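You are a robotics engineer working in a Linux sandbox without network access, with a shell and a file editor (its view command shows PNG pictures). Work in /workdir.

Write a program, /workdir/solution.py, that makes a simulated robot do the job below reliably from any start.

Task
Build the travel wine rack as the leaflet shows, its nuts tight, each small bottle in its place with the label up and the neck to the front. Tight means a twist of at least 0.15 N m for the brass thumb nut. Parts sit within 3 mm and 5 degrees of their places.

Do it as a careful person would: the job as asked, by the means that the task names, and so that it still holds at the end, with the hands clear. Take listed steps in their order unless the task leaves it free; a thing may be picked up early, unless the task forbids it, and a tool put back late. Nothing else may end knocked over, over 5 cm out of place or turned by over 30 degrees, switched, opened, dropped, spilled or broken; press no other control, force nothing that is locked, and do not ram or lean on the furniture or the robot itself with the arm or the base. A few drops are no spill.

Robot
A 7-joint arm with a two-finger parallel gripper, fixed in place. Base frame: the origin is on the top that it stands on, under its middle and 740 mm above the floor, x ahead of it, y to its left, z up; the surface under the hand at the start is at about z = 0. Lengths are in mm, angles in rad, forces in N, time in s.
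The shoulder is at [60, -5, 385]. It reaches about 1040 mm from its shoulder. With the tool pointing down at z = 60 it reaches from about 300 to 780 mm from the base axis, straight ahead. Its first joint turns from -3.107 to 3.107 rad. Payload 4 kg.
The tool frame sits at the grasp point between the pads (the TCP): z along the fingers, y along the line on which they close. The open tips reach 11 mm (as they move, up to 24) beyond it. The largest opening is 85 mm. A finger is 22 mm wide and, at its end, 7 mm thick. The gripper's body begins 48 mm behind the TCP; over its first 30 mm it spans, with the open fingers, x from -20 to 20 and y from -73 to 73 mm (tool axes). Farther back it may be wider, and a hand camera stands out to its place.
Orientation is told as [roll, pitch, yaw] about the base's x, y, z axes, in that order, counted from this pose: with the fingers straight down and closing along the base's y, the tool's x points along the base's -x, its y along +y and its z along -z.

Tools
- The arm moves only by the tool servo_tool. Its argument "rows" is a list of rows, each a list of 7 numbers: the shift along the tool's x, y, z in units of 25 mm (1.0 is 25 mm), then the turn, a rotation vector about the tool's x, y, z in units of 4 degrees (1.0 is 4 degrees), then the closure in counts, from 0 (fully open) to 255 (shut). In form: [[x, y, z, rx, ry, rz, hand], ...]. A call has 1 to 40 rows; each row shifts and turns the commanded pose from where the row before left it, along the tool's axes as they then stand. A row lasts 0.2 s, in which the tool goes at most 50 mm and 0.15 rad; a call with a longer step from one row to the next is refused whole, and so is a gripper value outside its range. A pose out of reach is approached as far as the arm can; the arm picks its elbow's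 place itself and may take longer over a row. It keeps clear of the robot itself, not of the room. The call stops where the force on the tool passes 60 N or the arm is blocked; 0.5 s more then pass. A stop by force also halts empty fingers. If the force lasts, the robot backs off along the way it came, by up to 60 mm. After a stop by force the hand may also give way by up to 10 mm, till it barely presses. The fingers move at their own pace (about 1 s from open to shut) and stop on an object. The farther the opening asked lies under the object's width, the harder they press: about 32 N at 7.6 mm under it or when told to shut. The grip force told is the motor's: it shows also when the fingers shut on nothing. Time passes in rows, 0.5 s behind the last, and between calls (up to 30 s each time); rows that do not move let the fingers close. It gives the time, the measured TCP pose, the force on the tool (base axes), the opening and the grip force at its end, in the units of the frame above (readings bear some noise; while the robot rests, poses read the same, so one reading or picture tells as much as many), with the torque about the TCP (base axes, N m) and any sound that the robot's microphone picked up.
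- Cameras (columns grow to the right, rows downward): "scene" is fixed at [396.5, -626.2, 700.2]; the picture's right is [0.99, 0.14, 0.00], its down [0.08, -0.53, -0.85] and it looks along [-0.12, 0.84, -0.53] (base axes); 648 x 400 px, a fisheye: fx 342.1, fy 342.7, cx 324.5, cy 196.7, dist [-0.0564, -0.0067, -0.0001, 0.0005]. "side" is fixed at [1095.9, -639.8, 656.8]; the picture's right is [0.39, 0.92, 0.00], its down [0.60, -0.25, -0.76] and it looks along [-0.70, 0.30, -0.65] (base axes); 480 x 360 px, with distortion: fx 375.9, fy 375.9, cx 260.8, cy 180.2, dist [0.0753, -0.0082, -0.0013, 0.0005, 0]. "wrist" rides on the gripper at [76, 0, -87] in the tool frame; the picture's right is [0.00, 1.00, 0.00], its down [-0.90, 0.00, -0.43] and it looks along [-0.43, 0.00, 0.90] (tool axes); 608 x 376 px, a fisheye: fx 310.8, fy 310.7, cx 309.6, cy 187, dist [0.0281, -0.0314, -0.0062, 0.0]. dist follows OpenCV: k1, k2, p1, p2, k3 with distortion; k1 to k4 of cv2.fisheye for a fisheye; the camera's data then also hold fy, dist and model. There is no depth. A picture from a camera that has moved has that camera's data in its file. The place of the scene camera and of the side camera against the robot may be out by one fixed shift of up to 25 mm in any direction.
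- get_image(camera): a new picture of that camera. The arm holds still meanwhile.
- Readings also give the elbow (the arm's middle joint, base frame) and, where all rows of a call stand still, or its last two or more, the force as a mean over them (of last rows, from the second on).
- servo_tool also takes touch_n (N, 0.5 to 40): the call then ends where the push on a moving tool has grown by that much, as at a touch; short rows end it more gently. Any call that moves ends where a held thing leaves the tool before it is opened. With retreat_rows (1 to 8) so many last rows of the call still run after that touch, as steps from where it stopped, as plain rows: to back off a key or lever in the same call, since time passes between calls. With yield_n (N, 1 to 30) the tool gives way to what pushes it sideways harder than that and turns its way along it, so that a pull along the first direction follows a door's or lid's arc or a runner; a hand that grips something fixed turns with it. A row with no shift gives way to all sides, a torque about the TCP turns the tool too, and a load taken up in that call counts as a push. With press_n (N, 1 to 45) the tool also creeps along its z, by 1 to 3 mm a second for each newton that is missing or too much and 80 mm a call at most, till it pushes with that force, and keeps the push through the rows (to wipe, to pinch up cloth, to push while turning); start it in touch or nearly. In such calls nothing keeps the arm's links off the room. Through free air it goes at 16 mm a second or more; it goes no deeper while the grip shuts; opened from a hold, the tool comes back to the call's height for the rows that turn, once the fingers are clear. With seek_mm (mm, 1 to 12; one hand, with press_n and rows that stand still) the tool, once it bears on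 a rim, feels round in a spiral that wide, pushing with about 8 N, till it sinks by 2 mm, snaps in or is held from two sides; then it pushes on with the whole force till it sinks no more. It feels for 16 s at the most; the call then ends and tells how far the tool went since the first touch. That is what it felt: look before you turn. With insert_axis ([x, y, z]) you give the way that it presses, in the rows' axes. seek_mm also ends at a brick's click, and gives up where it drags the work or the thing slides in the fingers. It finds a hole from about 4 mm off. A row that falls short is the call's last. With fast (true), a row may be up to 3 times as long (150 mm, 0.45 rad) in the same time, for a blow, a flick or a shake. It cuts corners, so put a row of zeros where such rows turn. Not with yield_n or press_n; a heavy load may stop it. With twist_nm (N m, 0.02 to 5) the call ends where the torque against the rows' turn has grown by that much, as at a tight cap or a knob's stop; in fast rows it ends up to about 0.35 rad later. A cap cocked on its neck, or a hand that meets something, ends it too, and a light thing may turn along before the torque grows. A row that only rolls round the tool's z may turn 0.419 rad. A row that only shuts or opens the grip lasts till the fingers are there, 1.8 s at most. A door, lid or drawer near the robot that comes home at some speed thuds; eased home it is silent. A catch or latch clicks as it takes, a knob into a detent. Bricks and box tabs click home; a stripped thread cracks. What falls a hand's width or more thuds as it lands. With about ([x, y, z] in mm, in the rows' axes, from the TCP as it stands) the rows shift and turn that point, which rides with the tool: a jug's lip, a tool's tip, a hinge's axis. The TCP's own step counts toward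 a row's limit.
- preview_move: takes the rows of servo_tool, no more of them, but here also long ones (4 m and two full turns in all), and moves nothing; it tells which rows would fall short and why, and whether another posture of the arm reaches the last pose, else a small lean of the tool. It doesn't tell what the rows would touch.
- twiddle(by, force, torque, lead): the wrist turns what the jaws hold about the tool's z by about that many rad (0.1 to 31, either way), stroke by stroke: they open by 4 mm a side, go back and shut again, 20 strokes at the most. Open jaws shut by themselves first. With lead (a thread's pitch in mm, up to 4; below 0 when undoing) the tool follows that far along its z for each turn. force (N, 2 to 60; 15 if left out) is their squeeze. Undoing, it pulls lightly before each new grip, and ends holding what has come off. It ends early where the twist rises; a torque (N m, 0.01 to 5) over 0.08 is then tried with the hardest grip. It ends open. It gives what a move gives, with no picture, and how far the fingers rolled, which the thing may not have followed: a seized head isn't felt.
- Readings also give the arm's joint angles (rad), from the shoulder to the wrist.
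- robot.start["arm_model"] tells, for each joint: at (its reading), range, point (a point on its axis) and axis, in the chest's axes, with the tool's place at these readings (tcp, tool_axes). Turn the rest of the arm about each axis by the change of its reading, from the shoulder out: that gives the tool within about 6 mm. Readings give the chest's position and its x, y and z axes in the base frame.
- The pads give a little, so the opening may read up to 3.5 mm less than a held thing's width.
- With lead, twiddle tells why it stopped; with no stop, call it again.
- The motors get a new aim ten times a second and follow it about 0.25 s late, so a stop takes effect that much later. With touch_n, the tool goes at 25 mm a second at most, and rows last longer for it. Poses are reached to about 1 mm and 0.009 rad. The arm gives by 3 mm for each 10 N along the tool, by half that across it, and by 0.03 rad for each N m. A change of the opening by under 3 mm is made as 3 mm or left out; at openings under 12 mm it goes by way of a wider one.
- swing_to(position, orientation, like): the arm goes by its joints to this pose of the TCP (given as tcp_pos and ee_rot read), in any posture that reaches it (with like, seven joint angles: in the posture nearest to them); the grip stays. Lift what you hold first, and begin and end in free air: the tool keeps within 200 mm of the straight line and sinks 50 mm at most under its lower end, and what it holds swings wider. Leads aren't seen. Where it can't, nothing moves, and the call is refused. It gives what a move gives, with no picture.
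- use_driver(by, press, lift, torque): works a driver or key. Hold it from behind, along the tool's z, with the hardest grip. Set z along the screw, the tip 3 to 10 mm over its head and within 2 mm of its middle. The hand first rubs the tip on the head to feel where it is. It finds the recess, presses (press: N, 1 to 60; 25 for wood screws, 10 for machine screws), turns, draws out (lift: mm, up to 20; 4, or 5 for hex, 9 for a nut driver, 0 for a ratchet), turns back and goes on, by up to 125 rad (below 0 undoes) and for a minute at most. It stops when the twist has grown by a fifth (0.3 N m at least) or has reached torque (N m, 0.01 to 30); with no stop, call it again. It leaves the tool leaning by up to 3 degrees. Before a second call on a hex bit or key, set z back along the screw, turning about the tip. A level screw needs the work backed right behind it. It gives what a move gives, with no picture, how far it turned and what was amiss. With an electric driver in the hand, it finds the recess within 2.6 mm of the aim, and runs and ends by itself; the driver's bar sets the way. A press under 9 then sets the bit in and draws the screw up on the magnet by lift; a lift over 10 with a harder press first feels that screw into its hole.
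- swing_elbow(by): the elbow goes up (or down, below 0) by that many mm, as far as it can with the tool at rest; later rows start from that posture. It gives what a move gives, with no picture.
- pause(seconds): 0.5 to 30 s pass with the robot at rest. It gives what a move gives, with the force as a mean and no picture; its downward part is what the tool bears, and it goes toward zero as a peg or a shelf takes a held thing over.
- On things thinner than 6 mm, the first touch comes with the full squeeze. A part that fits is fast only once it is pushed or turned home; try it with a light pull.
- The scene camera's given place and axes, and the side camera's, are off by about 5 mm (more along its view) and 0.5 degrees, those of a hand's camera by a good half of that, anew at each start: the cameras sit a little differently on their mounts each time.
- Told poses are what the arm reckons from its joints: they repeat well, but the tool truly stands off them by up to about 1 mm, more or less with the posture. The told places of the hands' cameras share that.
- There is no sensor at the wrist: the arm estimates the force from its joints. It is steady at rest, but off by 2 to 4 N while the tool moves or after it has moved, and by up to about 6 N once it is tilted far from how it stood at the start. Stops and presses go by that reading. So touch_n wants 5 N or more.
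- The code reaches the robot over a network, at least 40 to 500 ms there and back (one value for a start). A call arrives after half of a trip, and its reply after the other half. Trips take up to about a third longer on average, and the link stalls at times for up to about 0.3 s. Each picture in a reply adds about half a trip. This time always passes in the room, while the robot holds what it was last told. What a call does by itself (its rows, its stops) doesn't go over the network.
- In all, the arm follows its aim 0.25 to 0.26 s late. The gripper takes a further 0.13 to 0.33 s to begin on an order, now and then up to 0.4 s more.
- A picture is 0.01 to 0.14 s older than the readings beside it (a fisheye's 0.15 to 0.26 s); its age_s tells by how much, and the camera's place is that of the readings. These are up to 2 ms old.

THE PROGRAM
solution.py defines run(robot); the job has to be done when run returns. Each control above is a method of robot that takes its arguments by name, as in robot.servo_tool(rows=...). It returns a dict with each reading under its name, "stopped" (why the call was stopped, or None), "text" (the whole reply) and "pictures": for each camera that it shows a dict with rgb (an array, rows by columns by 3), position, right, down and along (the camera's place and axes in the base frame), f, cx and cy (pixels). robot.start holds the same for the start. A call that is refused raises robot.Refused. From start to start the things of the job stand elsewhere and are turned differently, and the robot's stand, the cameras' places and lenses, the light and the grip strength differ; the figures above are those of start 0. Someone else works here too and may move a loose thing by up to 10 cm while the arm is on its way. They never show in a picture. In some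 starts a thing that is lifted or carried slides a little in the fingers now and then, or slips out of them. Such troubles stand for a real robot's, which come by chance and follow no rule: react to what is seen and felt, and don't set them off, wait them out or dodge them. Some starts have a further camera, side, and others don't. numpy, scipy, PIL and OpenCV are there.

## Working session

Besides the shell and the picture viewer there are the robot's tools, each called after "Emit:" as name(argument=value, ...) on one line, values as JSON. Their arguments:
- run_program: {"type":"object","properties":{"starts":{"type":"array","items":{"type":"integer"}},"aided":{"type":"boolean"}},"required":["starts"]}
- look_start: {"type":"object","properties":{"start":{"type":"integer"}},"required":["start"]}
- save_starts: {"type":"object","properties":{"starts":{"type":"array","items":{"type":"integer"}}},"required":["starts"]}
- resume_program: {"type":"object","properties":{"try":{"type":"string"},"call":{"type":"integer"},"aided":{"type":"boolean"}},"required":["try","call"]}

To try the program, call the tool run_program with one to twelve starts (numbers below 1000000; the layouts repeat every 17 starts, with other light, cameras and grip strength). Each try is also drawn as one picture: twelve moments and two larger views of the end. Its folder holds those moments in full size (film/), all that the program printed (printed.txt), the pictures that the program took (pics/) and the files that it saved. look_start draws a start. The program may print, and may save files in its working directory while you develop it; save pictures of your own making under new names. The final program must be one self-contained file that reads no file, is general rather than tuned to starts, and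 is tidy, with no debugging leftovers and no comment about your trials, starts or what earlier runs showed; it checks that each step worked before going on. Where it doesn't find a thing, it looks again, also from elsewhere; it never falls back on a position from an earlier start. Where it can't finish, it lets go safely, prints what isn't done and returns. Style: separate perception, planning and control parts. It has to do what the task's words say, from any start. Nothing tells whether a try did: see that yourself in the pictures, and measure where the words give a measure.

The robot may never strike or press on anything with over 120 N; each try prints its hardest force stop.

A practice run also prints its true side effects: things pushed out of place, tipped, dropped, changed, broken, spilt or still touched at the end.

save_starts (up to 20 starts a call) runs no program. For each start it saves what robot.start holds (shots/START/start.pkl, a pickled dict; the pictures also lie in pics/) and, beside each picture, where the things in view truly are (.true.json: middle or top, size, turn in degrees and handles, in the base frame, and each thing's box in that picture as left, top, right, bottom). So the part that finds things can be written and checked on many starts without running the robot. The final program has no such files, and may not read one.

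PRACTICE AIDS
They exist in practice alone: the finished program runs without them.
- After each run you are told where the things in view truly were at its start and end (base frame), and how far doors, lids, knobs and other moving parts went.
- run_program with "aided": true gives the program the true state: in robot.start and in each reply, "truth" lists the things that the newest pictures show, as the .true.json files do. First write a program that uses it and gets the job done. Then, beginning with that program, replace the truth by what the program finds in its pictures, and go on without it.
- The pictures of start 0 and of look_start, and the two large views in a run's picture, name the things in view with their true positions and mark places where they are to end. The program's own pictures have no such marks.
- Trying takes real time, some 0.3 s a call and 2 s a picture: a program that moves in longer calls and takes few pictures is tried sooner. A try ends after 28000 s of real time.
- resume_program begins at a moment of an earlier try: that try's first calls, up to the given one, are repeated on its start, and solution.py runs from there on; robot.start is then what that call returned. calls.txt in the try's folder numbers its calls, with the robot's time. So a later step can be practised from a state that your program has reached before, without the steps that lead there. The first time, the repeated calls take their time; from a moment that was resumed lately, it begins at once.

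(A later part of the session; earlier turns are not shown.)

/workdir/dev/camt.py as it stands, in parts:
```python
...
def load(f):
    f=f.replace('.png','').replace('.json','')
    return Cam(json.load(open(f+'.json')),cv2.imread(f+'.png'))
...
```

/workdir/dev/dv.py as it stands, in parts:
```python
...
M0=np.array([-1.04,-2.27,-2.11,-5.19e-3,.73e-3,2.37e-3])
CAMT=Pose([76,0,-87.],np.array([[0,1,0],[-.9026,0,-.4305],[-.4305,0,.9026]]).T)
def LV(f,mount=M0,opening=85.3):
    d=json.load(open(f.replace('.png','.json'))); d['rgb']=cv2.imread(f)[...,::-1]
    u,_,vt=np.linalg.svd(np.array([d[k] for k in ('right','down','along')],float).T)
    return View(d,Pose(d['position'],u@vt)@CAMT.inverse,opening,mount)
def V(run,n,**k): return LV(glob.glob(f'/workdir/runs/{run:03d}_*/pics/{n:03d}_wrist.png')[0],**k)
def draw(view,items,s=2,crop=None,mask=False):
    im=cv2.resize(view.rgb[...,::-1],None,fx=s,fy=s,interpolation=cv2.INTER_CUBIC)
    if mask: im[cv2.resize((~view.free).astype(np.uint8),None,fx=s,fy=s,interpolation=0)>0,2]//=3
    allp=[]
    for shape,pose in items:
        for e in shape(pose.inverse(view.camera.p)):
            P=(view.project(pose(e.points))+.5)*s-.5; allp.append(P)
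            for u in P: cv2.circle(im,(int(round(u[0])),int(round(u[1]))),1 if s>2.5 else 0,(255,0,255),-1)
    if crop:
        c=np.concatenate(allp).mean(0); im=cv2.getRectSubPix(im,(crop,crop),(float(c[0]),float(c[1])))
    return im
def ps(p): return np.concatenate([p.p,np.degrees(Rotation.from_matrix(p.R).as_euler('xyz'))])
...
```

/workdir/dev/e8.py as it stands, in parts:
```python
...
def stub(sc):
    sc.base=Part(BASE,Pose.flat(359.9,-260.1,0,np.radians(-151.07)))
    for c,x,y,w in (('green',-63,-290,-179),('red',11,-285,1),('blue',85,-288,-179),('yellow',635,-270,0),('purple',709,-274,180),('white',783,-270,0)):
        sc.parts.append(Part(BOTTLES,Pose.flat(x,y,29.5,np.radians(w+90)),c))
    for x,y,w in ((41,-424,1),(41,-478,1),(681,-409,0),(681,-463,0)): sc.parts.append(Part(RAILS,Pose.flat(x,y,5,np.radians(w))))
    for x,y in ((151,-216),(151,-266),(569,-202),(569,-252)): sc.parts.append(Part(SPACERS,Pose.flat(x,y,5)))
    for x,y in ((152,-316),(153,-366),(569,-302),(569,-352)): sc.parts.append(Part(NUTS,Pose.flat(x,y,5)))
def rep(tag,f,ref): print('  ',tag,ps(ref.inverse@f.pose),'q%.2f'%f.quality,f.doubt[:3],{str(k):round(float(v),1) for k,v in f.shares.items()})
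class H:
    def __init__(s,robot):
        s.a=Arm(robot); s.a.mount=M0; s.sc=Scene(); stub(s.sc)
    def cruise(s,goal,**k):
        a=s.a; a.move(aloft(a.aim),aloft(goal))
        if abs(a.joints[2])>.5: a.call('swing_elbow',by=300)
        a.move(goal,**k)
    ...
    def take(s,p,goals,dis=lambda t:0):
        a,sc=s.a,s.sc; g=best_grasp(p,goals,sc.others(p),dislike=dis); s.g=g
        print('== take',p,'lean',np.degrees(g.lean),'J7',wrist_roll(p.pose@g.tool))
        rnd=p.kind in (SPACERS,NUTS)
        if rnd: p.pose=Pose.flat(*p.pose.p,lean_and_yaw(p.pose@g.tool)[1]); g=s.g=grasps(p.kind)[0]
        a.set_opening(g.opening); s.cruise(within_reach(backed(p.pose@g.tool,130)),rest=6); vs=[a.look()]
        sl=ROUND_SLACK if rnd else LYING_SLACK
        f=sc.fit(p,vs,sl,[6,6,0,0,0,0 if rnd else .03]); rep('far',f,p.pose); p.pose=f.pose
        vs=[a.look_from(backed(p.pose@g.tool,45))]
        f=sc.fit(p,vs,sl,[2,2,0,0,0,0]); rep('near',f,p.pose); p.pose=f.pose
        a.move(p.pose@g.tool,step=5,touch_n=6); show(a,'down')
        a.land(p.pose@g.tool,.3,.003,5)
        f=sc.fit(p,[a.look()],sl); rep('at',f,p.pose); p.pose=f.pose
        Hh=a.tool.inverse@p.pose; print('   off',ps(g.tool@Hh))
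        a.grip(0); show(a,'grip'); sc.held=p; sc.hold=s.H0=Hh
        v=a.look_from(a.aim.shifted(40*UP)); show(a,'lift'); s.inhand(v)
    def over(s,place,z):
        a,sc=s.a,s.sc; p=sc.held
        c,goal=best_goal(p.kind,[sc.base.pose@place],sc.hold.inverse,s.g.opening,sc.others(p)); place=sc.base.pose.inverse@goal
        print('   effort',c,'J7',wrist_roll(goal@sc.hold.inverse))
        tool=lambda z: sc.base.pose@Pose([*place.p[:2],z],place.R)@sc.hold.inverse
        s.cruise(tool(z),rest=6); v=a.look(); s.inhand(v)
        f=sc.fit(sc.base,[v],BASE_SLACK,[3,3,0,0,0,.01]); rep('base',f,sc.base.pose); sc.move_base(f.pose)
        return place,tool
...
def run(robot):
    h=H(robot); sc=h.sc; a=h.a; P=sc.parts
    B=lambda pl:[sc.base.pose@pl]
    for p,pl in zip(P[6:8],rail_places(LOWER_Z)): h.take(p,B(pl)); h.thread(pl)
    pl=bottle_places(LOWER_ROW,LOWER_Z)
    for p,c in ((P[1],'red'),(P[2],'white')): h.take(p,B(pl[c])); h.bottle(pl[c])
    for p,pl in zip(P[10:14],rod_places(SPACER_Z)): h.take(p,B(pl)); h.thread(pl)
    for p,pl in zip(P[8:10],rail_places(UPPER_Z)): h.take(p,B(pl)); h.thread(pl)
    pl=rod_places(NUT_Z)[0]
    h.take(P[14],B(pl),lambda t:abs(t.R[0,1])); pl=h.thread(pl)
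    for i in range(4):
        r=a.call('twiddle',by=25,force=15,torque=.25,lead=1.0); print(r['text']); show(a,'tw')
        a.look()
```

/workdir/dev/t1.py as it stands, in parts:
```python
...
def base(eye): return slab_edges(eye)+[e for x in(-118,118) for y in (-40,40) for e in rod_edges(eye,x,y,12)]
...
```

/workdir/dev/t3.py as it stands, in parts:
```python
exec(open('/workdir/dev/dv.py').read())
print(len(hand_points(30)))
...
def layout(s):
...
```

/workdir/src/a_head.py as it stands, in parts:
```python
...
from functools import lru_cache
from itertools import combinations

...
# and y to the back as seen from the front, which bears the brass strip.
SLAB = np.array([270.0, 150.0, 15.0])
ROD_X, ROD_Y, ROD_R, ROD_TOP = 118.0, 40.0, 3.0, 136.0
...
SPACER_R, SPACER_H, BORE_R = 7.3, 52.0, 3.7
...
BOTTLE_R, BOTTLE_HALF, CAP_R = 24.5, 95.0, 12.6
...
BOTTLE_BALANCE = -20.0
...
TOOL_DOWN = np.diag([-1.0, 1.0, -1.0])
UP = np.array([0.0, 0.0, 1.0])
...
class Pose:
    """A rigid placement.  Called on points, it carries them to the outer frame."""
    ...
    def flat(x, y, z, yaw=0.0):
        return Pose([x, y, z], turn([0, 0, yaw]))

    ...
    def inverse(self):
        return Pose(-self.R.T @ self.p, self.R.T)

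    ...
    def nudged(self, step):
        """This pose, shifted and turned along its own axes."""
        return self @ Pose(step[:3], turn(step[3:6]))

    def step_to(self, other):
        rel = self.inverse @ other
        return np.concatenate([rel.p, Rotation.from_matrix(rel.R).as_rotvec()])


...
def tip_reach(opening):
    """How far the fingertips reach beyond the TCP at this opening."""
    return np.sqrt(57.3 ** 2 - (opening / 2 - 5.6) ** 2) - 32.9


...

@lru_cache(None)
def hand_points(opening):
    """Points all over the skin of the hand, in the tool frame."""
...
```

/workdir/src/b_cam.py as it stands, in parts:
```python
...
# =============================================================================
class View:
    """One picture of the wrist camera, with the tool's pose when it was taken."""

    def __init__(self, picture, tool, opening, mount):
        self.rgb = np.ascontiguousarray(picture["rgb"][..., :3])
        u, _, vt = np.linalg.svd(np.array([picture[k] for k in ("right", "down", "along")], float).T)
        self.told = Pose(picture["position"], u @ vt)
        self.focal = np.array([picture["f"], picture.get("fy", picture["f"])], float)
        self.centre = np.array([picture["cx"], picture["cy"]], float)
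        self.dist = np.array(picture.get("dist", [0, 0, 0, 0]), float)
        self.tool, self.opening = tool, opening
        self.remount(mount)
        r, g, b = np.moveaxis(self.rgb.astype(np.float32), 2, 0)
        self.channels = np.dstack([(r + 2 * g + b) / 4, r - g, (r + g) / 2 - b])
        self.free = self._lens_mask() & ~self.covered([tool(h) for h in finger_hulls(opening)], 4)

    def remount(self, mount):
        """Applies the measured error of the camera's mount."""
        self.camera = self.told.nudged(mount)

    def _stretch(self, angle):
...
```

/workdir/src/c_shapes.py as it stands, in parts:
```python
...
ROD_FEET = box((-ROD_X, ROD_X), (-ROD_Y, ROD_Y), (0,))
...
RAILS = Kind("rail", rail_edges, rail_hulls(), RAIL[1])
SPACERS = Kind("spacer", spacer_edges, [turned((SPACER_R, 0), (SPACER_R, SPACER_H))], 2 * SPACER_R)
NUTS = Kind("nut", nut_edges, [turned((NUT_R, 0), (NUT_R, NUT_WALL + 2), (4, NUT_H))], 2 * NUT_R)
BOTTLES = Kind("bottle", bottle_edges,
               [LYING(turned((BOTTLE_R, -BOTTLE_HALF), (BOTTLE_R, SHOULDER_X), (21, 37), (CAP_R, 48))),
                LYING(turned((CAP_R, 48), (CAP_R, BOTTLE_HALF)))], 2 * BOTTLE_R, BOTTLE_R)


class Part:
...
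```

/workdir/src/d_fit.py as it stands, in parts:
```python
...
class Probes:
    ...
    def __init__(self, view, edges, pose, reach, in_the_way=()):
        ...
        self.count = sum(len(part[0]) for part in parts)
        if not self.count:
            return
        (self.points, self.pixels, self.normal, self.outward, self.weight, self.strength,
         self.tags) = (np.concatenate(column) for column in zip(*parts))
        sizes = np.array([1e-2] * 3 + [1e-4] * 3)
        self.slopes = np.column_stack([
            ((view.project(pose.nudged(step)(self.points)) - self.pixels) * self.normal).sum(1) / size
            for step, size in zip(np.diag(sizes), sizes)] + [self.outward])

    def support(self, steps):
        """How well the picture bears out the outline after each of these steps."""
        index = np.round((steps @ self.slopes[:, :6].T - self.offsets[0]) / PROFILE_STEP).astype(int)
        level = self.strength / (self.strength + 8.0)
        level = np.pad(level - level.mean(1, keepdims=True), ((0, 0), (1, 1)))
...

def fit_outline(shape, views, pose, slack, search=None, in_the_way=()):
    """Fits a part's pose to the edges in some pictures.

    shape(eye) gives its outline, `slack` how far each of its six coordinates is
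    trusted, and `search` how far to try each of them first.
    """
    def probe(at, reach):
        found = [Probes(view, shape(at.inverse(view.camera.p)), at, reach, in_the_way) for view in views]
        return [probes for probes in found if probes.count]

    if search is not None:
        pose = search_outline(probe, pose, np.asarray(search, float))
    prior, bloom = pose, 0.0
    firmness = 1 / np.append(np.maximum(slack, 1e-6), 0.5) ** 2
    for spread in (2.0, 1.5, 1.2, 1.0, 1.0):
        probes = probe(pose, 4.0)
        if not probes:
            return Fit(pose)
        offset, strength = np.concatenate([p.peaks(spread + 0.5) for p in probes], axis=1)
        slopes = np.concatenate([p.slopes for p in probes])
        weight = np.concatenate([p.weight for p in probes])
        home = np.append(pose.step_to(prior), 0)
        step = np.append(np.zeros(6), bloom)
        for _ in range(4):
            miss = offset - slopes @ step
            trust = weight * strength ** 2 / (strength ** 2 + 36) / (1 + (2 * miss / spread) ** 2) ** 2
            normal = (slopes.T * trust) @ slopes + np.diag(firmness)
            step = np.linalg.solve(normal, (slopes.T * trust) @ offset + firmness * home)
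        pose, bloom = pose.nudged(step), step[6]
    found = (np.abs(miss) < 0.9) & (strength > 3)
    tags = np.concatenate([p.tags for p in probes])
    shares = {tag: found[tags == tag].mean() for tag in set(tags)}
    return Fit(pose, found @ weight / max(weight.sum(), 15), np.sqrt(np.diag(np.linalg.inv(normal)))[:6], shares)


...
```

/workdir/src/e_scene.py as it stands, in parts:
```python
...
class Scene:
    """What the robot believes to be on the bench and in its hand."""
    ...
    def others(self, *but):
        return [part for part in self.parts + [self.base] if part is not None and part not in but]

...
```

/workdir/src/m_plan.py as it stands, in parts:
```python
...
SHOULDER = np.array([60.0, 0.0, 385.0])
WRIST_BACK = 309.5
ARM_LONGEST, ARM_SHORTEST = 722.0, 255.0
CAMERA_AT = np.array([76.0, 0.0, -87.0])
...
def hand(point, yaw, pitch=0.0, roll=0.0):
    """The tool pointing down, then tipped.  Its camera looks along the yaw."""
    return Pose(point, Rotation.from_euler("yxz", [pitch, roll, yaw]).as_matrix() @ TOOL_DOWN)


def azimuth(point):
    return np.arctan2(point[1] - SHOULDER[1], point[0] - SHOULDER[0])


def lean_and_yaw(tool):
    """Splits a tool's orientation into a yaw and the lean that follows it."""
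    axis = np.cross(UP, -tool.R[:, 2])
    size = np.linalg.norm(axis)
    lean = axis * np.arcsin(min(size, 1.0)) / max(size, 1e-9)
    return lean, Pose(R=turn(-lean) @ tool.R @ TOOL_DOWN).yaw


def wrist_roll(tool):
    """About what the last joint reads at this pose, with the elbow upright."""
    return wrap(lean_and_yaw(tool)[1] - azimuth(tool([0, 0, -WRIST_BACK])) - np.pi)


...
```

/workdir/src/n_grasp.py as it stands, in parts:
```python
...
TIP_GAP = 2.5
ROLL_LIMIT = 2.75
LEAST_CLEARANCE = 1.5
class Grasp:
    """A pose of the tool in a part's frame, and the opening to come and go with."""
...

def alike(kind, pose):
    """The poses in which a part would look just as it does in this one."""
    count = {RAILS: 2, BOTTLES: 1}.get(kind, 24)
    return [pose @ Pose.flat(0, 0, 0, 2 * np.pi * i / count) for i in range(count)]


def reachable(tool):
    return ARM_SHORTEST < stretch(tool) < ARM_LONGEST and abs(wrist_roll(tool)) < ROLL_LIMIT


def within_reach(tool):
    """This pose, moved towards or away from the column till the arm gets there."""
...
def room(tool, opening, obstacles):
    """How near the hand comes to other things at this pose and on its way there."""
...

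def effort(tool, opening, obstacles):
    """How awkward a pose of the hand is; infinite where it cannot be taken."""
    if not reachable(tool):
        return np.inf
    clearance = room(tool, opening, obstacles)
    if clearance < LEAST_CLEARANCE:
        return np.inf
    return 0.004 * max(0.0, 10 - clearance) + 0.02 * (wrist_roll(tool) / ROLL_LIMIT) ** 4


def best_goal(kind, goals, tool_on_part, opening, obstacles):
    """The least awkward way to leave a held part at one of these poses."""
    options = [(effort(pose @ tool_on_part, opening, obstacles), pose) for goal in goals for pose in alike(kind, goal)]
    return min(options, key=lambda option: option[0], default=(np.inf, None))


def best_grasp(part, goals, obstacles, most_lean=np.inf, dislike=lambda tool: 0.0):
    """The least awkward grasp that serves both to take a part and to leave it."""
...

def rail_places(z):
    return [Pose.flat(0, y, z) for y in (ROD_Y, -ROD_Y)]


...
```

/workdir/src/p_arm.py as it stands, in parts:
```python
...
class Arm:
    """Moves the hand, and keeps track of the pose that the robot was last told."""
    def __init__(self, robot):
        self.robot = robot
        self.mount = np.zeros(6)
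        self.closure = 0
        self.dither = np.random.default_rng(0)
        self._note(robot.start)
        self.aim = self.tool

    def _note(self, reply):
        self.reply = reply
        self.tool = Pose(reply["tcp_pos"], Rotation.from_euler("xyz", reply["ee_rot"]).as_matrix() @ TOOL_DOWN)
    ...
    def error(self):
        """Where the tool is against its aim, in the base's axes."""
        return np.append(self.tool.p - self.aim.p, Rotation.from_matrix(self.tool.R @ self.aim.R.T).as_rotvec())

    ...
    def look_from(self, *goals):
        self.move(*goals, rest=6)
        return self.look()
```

View /workdir/v/a.png

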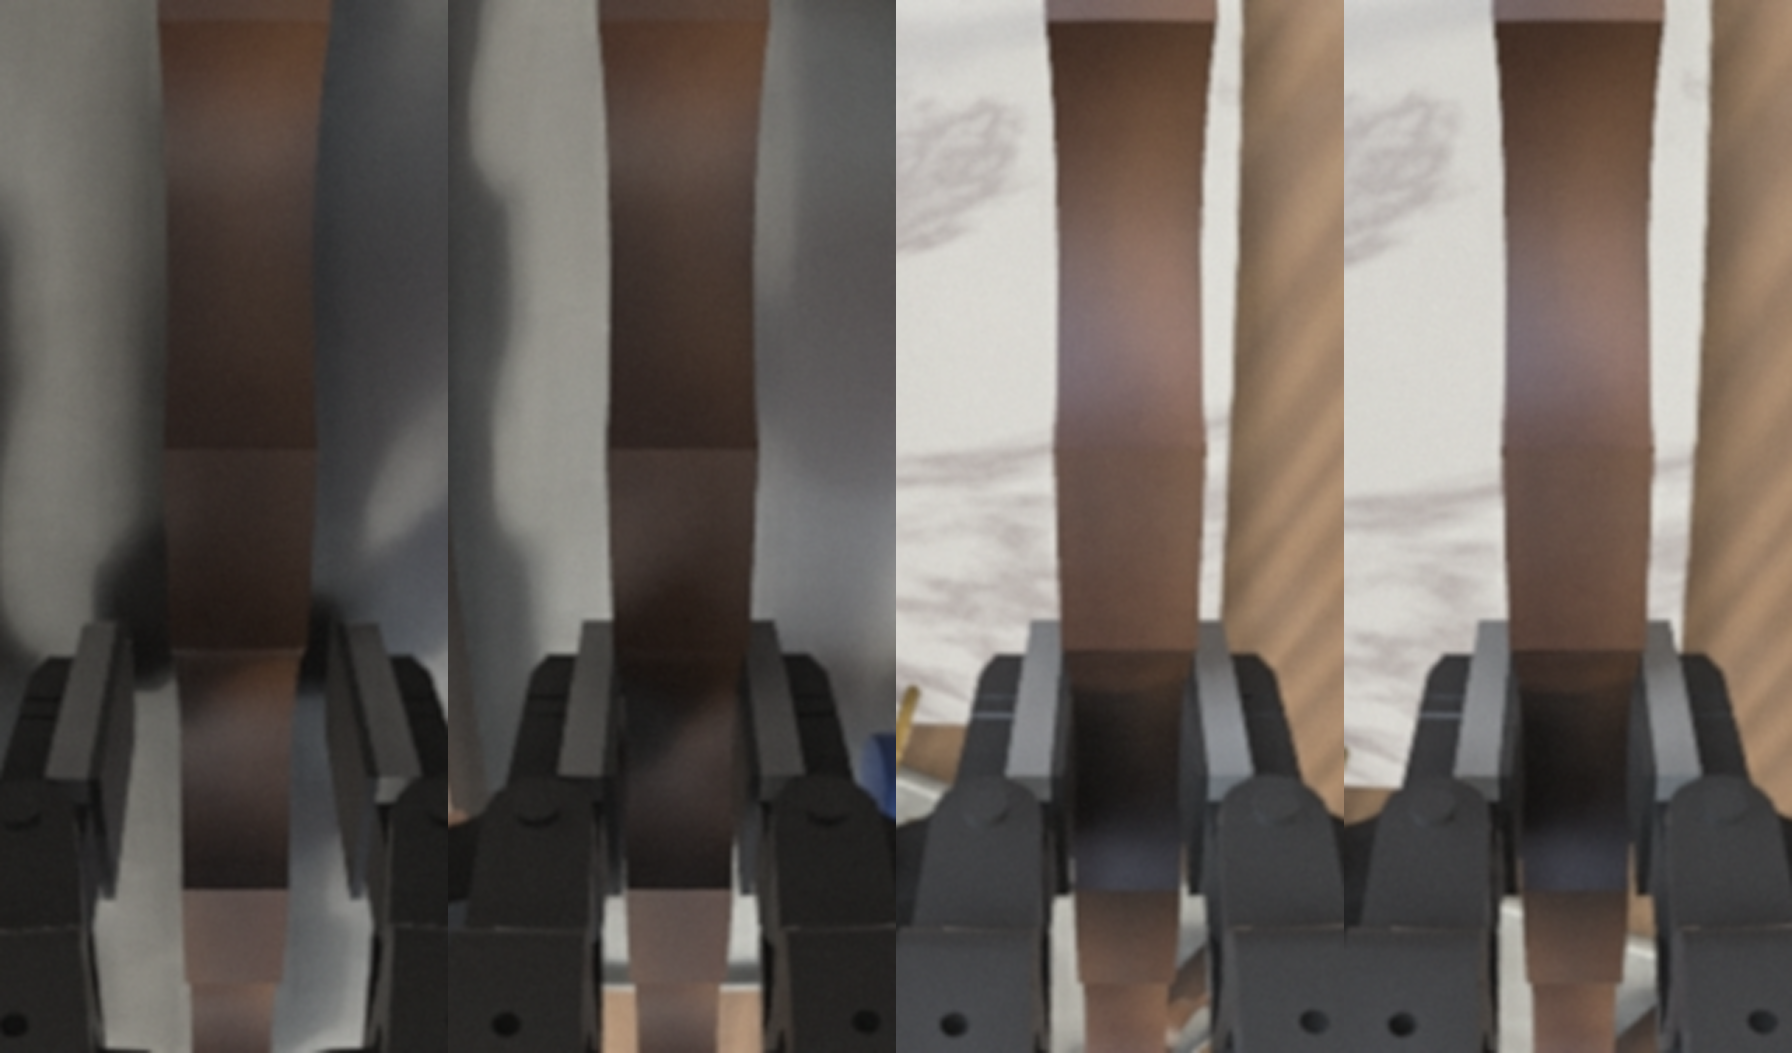

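```bash
cd /workdir; cat > dev/t2.py <<'E'
exec(open('/workdir/dev/t3.py').read().split("if __name__")[0])
import pickle
st=pickle.load(open('shots/0/start.pkl','rb')); m=st['arm_model']
print(m if not isinstance(m,dict) else {k:v for k,v in m.items()})
for s in range(17):
    r,P=layout(s); st=pickle.load(open(f'shots/{s}/start.pkl','rb'))
    T=Pose(st['tcp_pos'],Rotation.from_euler('xyz',st['ee_rot']).as_matrix()@TOOL_DOWN); d=st['pictures']['wrist']
    u,_,vt=np.linalg.svd(np.array([d[k] for k in ('right','down','along')],float).T)
    print(s,sorted([round(np.hypot(*(p.pose.p-SHOULDER)[:2])) for p in P if p.kind is SPACERS])[:2],sorted([round(np.hypot(*(p.pose([-20,0,0])-SHOULDER)[:2])) for p in P if p.kind is BOTTLES])[:2],
      'rods',round(min(np.hypot(*(q-SHOULDER)[:2]) for q in r.pose(ROD_FEET))), ps(CAMT.inverse@T.inverse@Pose(d['position'],u@vt)),st['chest position'],d['right'])
E
python3 dev/t2.py
```

```text
8625
{'at': [0.08779, 0.53826, 0.71471, 1.48266, -0.36216, 1.25419, -2.47174], 'range': [[-3.05433, 3.05433], [-2.19911, 2.19911], [-3.05433, 3.05433], [0.03491, 2.53073], [-3.05433, 3.05433], [-2.04204, 2.04204], [-3.05433, 3.05433]], 'point': [[60.0, 0.0, -128.3], [60.5, -5.4, 0.0], [168.5, -2.2, 180.7], [279.0, 12.3, 359.2], [437.6, -105.5, 292.4], [516.7, -167.8, 259.6], [517.1, -167.7, 92.1]], 'axis': [[0.0, 0.0, 1.0], [-0.0877, 0.9961, 0.0], [-0.5106, -0.045, -0.8586], [0.4943, 0.8018, -0.3359], [-0.7457, 0.5897, 0.3101], [0.6205, 0.7842, 0.001], [-0.0017, 0.0001, 1.0]], 'slides': [False, False, False, False, False, False, False], 'tcp': [517.4, -167.7, -49.9], 'tool_axes': [[-1.0, -0.0005, -0.0017], [-0.0005, 1.0, -0.0001], [0.0017, -0.0001, -1.0]]}
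0 [234, 281] [269, 297] rods 331 [-0.5   0.67  0.15  0.02  0.06 -0.17] [-0.0, -0.0, 384.9] [-0.  1. -0.]
1 [256, 297] [262, 270] rods 362 [0.5  0.63 0.08 0.02 0.01 0.06] [-0.0, 0.0, 384.9] [0. 1. 0.]
2 [225, 273] [263, 296] rods 347 [ 0.71 -0.11  0.19  0.03 -0.03 -0.03] [0.0, -0.2, 384.7] [-0.  1. -0.]
3 [268, 310] [271, 283] rods 325 [ 1.3  -0.27 -0.35 -0.09  0.11  0.06] [-0.2, 0.0, 384.8] [0. 1. 0.]
4 [165, 214] [211, 263] rods 190 [-0.3   0.59  0.39 -0.03  0.02  0.08] [0.2, -0.1, 384.6] [0. 1. 0.]
5 [283, 322] [269, 291] rods 335 [ 0.9  -0.49 -0.12  0.01 -0.04  0.04] [-0.0, -0.1, 384.8] [ 0.  1. -0.]
6 [262, 302] [257, 272] rods 278 [ 0.25  0.36  0.17  0.06 -0.08  0.  ] [0.1, 0.0, 384.8] [-0.  1. -0.]
7 [291, 329] [266, 296] rods 441 [ 0.17 -1.04 -0.61 -0.06 -0.08  0.03] [-0.3, -0.2, 384.7] [0. 1. 0.]
8 [200, 248] [248, 299] rods 230 [ 0.08  0.59  0.39  0.12 -0.02 -0.02] [0.1, 0.1, 384.6] [-0.  1. -0.]
9 [236, 282] [266, 286] rods 367 [-0.45 -0.04  0.31 -0.06 -0.02 -0.01] [0.1, 0.0, 385.0] [ 0.  1. -0.]
10 [195, 245] [251, 307] rods 217 [-0.6  -0.04  0.09  0.08  0.    0.16] [-0.0, -0.1, 384.7] [0. 1. 0.]
11 [209, 258] [254, 301] rods 237 [-0.5  -0.04  0.09 -0.03 -0.08  0.03] [-0.0, 0.0, 384.7] [ 0.  1. -0.]
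12 [253, 295] [261, 268] rods 339 [-0.43  0.   -0.   -0.02  0.02 -0.03] [-0.0, 0.0, 384.6] [-0.  1.  0.]
13 [217, 258] [230, 231] rods 294 [-0.9  -0.58 -0.17  0.01 -0.05  0.04] [-0.0, 0.1, 384.8] [ 0.  1. -0.]
14 [289, 323] [240, 284] rods 340 [0.1  0.23 0.22 0.06 0.   0.04] [-0.2, -0.0, 384.8] [0. 1. 0.]
15 [260, 300] [261, 272] rods 394 [-1.1  -0.31 -0.04 -0.02  0.04 -0.07] [-0.1, -0.2, 384.9] [-0.  1.  0.]
16 [255, 299] [277, 281] rods 306 [-0.1   0.49  0.12  0.04  0.    0.06] [-0.0, 0.1, 384.8] [0. 1. 0.]
```

```bash
cd /workdir; python3 - <<'E'
s=open('src/a_head.py').read()
s=s.replace("SLAB = np.array([270.0, 150.0, 15.0])","SLAB = np.array([270.0, 150.0, 16.0])")
open('src/a_head.py','w').write(s)

s=open('src/b_cam.py').read()
s=s.replace('''class View:
    """One picture of the wrist camera, with the tool's pose when it was taken."""
''','''def told_camera(picture):
    u, _, vt = np.linalg.svd(np.array([picture[k] for k in ("right", "down", "along")], float).T)
    return Pose(picture["position"], u @ vt)


class View:
    """One picture of the wrist camera, with the tool's pose when it was taken
    and the camera's mount, which is its pose in the tool frame."""
''')
s=s.replace('''        u, _, vt = np.linalg.svd(np.array([picture[k] for k in ("right", "down", "along")], float).T)
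        self.told = Pose(picture["position"], u @ vt)
''','')
s=s.replace('''        """Applies the measured error of the camera's mount."""
        self.camera = self.told.nudged(mount)
''','''        self.mount, self.camera = mount, self.tool @ mount
''')
open('src/b_cam.py','w').write(s)

s=open('src/d_fit.py').read()
s=s.replace('''            for step, size in zip(np.diag(sizes), sizes)] + [self.outward])
''','''            for step, size in zip(np.diag(sizes), sizes)] + [self.outward])
        seen = view.camera.inverse @ pose
        shifts = self.slopes[:, :3] @ seen.R.T
        turns = self.slopes[:, 3:6] @ seen.R.T + np.cross(seen.p, shifts)
        self.slopes = np.hstack([self.slopes, -shifts, -turns])
''')
s=s.replace('''search=None, in_the_way=()):''','''search=None, in_the_way=(), mount_slack=np.zeros(6)):''')
s=s.replace('''trusted, and `search` how far to try each of them first.
''','''trusted, and `search` how far to try each of them first.  The outline may look
    a little too wide or too narrow all round.  With `mount_slack`, the camera's
    mount is fitted too, and the views take the new one.
''')
s=s.replace('''    prior, bloom = pose, 0.0
    firmness = 1 / np.append(np.maximum(slack, 1e-6), 0.5) ** 2
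''','''    prior, prior_mount, bloom = pose, views[0].mount, 0.0
    firmness = 1 / np.maximum(np.hstack([slack, 0.5, mount_slack]), 1e-6) ** 2
''')
s=s.replace('''        home = np.append(pose.step_to(prior), 0)
        step = np.append(np.zeros(6), bloom)
''','''        home = np.hstack([pose.step_to(prior), 0, views[0].mount.step_to(prior_mount)])
        step = bloom * np.eye(13)[6]
''')
s=s.replace('''        pose, bloom = pose.nudged(step), step[6]
''','''        pose, bloom = pose.nudged(step), step[6]
        if np.any(mount_slack):
            for view in views:
                view.remount(view.mount.nudged(step[7:]))
''')
open('src/d_fit.py','w').write(s)

s=open('src/p_arm.py').read()
s=s.replace('''        self.mount = np.zeros(6)
''','')
s=s.replace('''        self.aim = self.tool

    def _note''','''        self.aim = self.tool
        self.mount = self.tool.inverse @ told_camera(robot.start["pictures"]["wrist"])

    def _note''')
open('src/p_arm.py','w').write(s)

s=open('src/m_plan.py').read()
s=s.replace("722.0, 255.0","722.0, 253.0")
open('src/m_plan.py','w').write(s)

s=open('src/n_grasp.py').read()
a=s.index("@lru_cache(None)\ndef grasps"); b=s.index("def alike")
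s=s[:a]+'''def tipped(point, height, pitch, roll=0.0):
    """The hand this far over a point, then tipped about it, facing either way."""
    pivot = Pose(point, Rotation.from_euler("yx", [pitch, roll]).as_matrix())
    return [pivot @ hand(height * UP, yaw) for yaw in (0, np.pi)]


@lru_cache(None)
def grasps(kind):
    """The ways to hold a kind of part, upright ones first."""
    tip = tip_reach(kind.width)
    found = []
    if kind is RAILS:
        for along, pitch in product((0, -34, 34), np.radians(range(-36, 37, 3))):
            point = [along, 0, TIP_GAP + 11 * abs(np.sin(pitch))]
            found += [Grasp(tool, 30, abs(pitch) + abs(along) / 200) for tool in tipped(point, tip, pitch)]
    elif kind is BOTTLES:
        for pitch, roll in product(np.radians(range(-16, 17, 4)), np.radians(range(-34, 35, 2))):
            found += [Grasp(tool, 56, np.hypot(0.7 * pitch, roll))
                      for tool in tipped([BOTTLE_BALANCE, 0, 0], tip - 15, pitch, roll)]
    else:
        for pitch in np.radians(range(-24, 25, 4)):
            low = SPACER_H - tip + 7 if kind is SPACERS else TIP_GAP + 11 * abs(np.sin(pitch))
            point = [0, 0, low + 5]
            found.append(Grasp(tipped(point, tip - (12 if kind is SPACERS else 5), pitch)[0], round(kind.width + 11), pitch))
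    return sorted(found, key=lambda grasp: grasp.lean)


'''+s[b:]
a=s.index("def best_goal"); b=s.index("def rail_places")
s=s[:a]+'''def easiest(poses, grasp, obstacles, dislike=lambda tool: 0.0):
    """Of these poses of a part, the one where this grasp is least awkward."""
    best, least = None, np.inf
    for pose in sorted(poses, key=lambda pose: abs(wrist_roll(pose @ grasp.tool))):
        tool = pose @ grasp.tool
        cost = dislike(tool) + 0.02 * (wrist_roll(tool) / ROLL_LIMIT) ** 4
        if cost < least and reachable(tool):
            clearance = room(tool, grasp.opening, obstacles)
            cost += 0.004 * max(0.0, 10 - clearance) if clearance > LEAST_CLEARANCE else np.inf
            if cost < least:
                best, least = pose, cost
    return best, least


def plan_grasp(part, goals, obstacles, dislike=lambda tool: 0.0):
    """The least awkward grasp that serves both to take a part and to leave it at
    one of the goals, and the way round that the part is to be thought of."""
    starts = alike(part.kind, part.pose) if part.kind in ROUND else [part.pose]
    ends = [pose for goal in goals for pose in alike(part.kind, goal)]
    best, least = None, np.inf
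    for grasp in grasps(part.kind):
        if grasp.lean > least:
            break
        if any(reachable(start @ grasp.tool) for start in starts):
            cost = grasp.lean + easiest(ends, grasp, obstacles)[1]
            if cost < least:
                start, more = easiest(starts, grasp, obstacles, dislike)
                if cost + more < least:
                    best, least = (grasp, start), cost + more
    return best


'''+s[b:]
a=s.index("def effort"); b=s.index("def easiest")
s=s[:a]+s[b:]
open('src/n_grasp.py','w').write(s)
s=open('src/a_head.py').read().replace("import combinations","import combinations, product"); open('src/a_head.py','w').write(s)
s=open('src/c_shapes.py').read().replace("2 * BOTTLE_R, BOTTLE_R)\n","2 * BOTTLE_R, BOTTLE_R)\nROUND = (SPACERS, NUTS)\n"); open('src/c_shapes.py','w').write(s)

s=open('dev/dv.py').read()
a=s.index("def LV"); b=s.index("def draw")
s=s[:a]+'''def LV(f,mount=M0,opening=85.3):
    d=json.load(open(f.replace('.png','.json'))); d['rgb']=cv2.imread(f)[...,::-1]
    return View(d,told_camera(d)@CAMT.inverse,opening,CAMT.nudged(mount))
def V(run,n,**k): return LV(glob.glob(f'/workdir/runs/{run:03d}_*/pics/{n:03d}_wrist.png')[0],**k)
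def rundir(run): return glob.glob(f'/workdir/runs/{run:03d}_*')[0]
def looks(run): return [json.loads(l) for l in open(rundir(run)+'/looks.txt')]
def L(run,k,mount=None):
    """k-th look of a run"""
    l=looks(run)[k]; f=sorted(glob.glob(rundir(run)+'/pics/*_wrist.png'),key=lambda f:int(f.split('/')[-1].split('_')[0]))[k+1]
    d=json.load(open(f.replace('.png','.json'))); d['rgb']=cv2.imread(f)[...,::-1]
    v=View(d,Pose(*l['tool']),l['opening'],mount or Pose(*l['mount'])); v.told=told_camera(d); return v
'''+s[b:]
open('dev/dv.py','w').write(s)
E
cat > dev/dbg.py <<'E'


import json, pickle, os
np.set_printoptions(precision=2,suppress=True,linewidth=170)
def ps(p): return np.concatenate([p.p,np.degrees(Rotation.from_matrix(p.R).as_euler('xyz'))])
def show(a,tag=''):
    l=a.reply; print(tag,l['t'],l['tcp_pos'],a.error()*[1,1,1,57.3,57.3,57.3],'F',l['contact_force'],'T',l['wrist_torque'],'w',l['gripper_width'],l['grip_force'],l['stopped'])
_look=Arm.look; NL=[0]
def _dlook(a):
    v=_look(a); NL[0]+=1
    with open('looks.txt','a') as f: f.write(json.dumps(dict(tool=[v.tool.p.tolist(),v.tool.R.tolist()],opening=v.opening,mount=[v.mount.p.tolist(),v.mount.R.tolist()],t=a.reply['t']))+'\n')
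    return v
Arm.look=_dlook
E
python3 - <<'E'
s=open('/workdir/dev/e8.py').read()
s=s.replace("s.a=Arm(robot); s.a.mount=M0; s.sc=Scene(); stub(s.sc)","""s.a=Arm(robot); s.sc=Scene(); stub(s.sc)
    def calib(s):
        a,sc=s.a,s.sc; c=sc.base.pose([0,0,178]); az=azimuth(c)+np.pi
        s.cruise(hand(c,az-2.4)); vs=[a.look_from(hand(c,az+r)) for r in (-2.4,-1.2,0,1.2,2.4)]
        vs+=[a.look_from(within_reach(hand(sc.base.pose([x,0,178]),az+r))) for x,r in ((90,1.6),(-90,-1.6))]
        for k in range(2):
            f=fit_outline(base_edges,vs,sc.base.pose,[5,5,.3,.001,.001,.03],None,(),[3,3,3,.007,.007,.007]); rep('cal',f,sc.base.pose); sc.base.pose=f.pose
        print('mount',a.mount.step_to(vs[0].mount)*[1,1,1,1e3,1e3,1e3],ps(f.pose)); a.mount=vs[0].mount""")
s=s.replace("def rep(tag,f,ref): print('  ',tag,","def rep(tag,f,ref): print('  ',NL[0]-1,tag,")
s=s.replace("g=best_grasp(p,goals,sc.others(p),dislike=dis); s.g=g","g,p.pose=plan_grasp(p,goals,sc.others(p),dis); s.g=g")
s=s.replace("        if rnd: p.pose=Pose.flat(*p.pose.p,lean_and_yaw(p.pose@g.tool)[1]); g=s.g=grasps(p.kind)[0]\n","")
s=s.replace("c,goal=best_goal(p.kind,[sc.base.pose@place],sc.hold.inverse,s.g.opening,sc.others(p))","goal,c=easiest(alike(p.kind,sc.base.pose@place),s.g,sc.others(p))")
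s=s.replace("    B=lambda pl","    h.calib()\n    B=lambda pl")
open('/workdir/dev/e8.py','w').write(s)
E
./b.sh dev/dbg.py dev/e8.py
```

```text
(no output)
```

Emit:
run_program(starts=[0], aided=true)

```text
start 0: the program ran to its end; ended at 748 s after 340 calls; force stops 0; side effects: none; picture: runs/011_start0/film.png
truly, at the start (base frame, mm): marble rack base middle [358.0, -259.0, 68.0], turned -151.0 degrees; small green-labelled bottle middle [-63.0, -290.0, 30.0], turned -179.0 degrees; small red-labelled bottle middle [11.0, -285.0, 30.0], turned 1.0 degrees; small blue-labelled bottle middle [85.0, -288.0, 30.0], turned -179.0 degrees; walnut rail middle [41.0, -424.0, 20.0], turned 1.0 degrees; brass spacer middle [151.0, -216.0, 31.0], turned 1.0 degrees; walnut rail middle [41.0, -478.0, 20.0], turned 1.0 degrees; brass spacer middle [151.0, -266.0, 31.0], turned 1.0 degrees; small white-labelled bottle middle [783.0, -270.0, 30.0], turned 0.0 degrees; small purple-labelled bottle middle [709.0, -274.0, 30.0], turned 180.0 degrees; small yellow-labelled bottle middle [635.0, -270.0, 30.0], turned 0.0 degrees; walnut rail middle [681.0, -409.0, 20.0], turned 0.0 degrees; brass spacer middle [569.0, -202.0, 31.0], turned 0.0 degrees; walnut rail middle [681.0, -463.0, 20.0], turned 0.0 degrees; brass spacer middle [569.0, -252.0, 31.0], turned 0.0 degrees; brass thumb nut middle [152.0, -316.0, 16.0], turned 1.0 degrees
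truly, at the end (base frame, mm): marble rack base middle [358.0, -259.0, 68.0], turned -151.0 degrees; small green-labelled bottle middle [-63.0, -290.0, 30.0], turned -179.0 degrees; small red-labelled bottle middle [400.0, -194.0, 59.0], turned 29.0 degrees; small blue-labelled bottle middle [340.0, -227.0, 59.0], turned 29.0 degrees; walnut rail middle [378.0, -295.0, 31.0], turned -151.0 degrees; brass spacer middle [442.0, -168.0, 72.0], turned 79.0 degrees; walnut rail middle [338.0, -224.0, 31.0], turned -151.0 degrees; brass spacer middle [480.0, -238.0, 72.0], turned 66.0 degrees; small white-labelled bottle middle [783.0, -270.0, 30.0], turned 0.0 degrees; small purple-labelled bottle middle [709.0, -274.0, 30.0], turned 180.0 degrees; small yellow-labelled bottle middle [635.0, -270.0, 30.0], turned 0.0 degrees; walnut rail middle [377.0, -294.0, 113.0], turned 29.0 degrees; brass spacer middle [236.0, -281.0, 72.0], turned -24.0 degrees; walnut rail middle [338.0, -224.0, 113.0], turned 29.0 degrees; brass spacer middle [274.0, -352.0, 72.0], turned -22.0 degrees; brass thumb nut middle [442.0, -168.0, 139.0], turned -133.0 degrees
was asked; the commanded pose now lies on the row's line, as far along as the tool got
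   z 132.76678480287399
t: 626.4
tcp_pos: [442.8, -167.9, 157.1]
ee_rot: [0.009, -0.009, -1.063]
contact_force: [1.1, -0.3, -1.8]
mean force: [1.08, -0.49, -1.7]
wrist_torque: [0.18, 0.1, 0.16]
gripper_width: 31.6
grip_force: 0.1
joint angles: [0.257, 0.846, 1.056, 1.976, -0.967, 0.922, -2.889]
elbow: [370.8, 72.1, 659.2]
chest position: [-0.0, -0.0, 384.9]
chest axes: [[1.0, 0.0, 0.0], [0.0, 1.0, 0.0], [0.0, 0.0, 1.0]]
fingers rolled: 17.279
strokes: 6
tw 626.4 [442.8, -167.9, 157.1] [0. 0. 0. 0. 0. 0.] F [1.1, -0.3, -1.8] T [0.18, 0.1, 0.16] w 31.6 0.1 None
t: 698.4
tcp_pos: [442.9, -167.5, 155.7]
ee_rot: [0.0, -0.014, -1.079]
contact_force: [1.3, 1.7, -0.5]
mean force: [1.2, 1.52, -0.49]
wrist_torque: [-0.35, 0.08, 0.21]
gripper_width: 31.6
grip_force: 0.1
joint angles: [0.272, 0.864, 1.077, 1.974, -0.976, 0.932, -2.901]
elbow: [374.0, 78.9, 654.1]
chest position: [-0.0, -0.0, 384.9]
chest axes: [[1.0, 0.0, 0.0], [0.0, 1.0, 0.0], [0.0, 0.0, 1.0]]
fingers rolled: 15.708
strokes: 6
tw 698.4 [442.9, -167.5, 155.7] [0. 0. 0. 0. 0. 0.] F [1.3, 1.7, -0.5] T [-0.35, 0.08, 0.21] w 31.6 0.1 None
t: 736.7
tcp_pos: [442.8, -166.1, 155.1]
ee_rot: [-0.009, 0.007, 1.201]
contact_force: [1.8, -0.9, -0.2]
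mean force: [1.82, -1.37, -0.38]
wrist_torque: [0.35, 0.31, -0.09]
gripper_width: 31.6
grip_force: 0.0
joint angles: [-0.047, 0.658, 0.52, 1.963, -0.518, 0.644, -1.042]
elbow: [318.9, -19.0, 715.9]
chest position: [-0.0, -0.0, 384.9]
chest axes: [[1.0, 0.0, 0.0], [0.0, 1.0, 0.0], [0.0, 0.0, 1.0]]
fingers rolled: 4.957
strokes: 4
stopped: the twist at the wrist rose to the torque asked for
tw 736.7 [442.8, -166.1, 155.1] [0. 0. 0. 0. 0. 0.] F [1.8, -0.9, -0.2] T [0.35, 0.31, -0.09] w 31.6 0.0 the twist at the wrist rose to the torque asked for
t: 748.3
tcp_pos: [443.1, -166.3, 155.0]
ee_rot: [-0.005, 0.007, 1.164]
contact_force: [0.6, -0.6, -0.1]
mean force: [0.49, -0.43, -0.15]
wrist_torque: [0.26, 0.11, 0.02]
gripper_width: 32.1
grip_force: 0.0
joint angles: [-0.04, 0.663, 0.532, 1.958, -0.525, 0.654, -1.073]
elbow: [321.1, -17.0, 715.0]
chest position: [-0.0, -0.0, 384.9]
chest axes: [[1.0, 0.0, 0.0], [0.0, 1.0, 0.0], [0.0, 0.0, 1.0]]
fingers rolled: 0.017
strokes: 2
stopped: the twist at the wrist rose to the torque asked for
tw 748.3 [443.1, -166.3, 155.0] [0. 0. 0. 0. 0. 0.] F [0.6, -0.6, -0.1] T [0.26, 0.11, 0.02] w 32.1 0.0 the twist at the wrist rose to the torque asked for
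```

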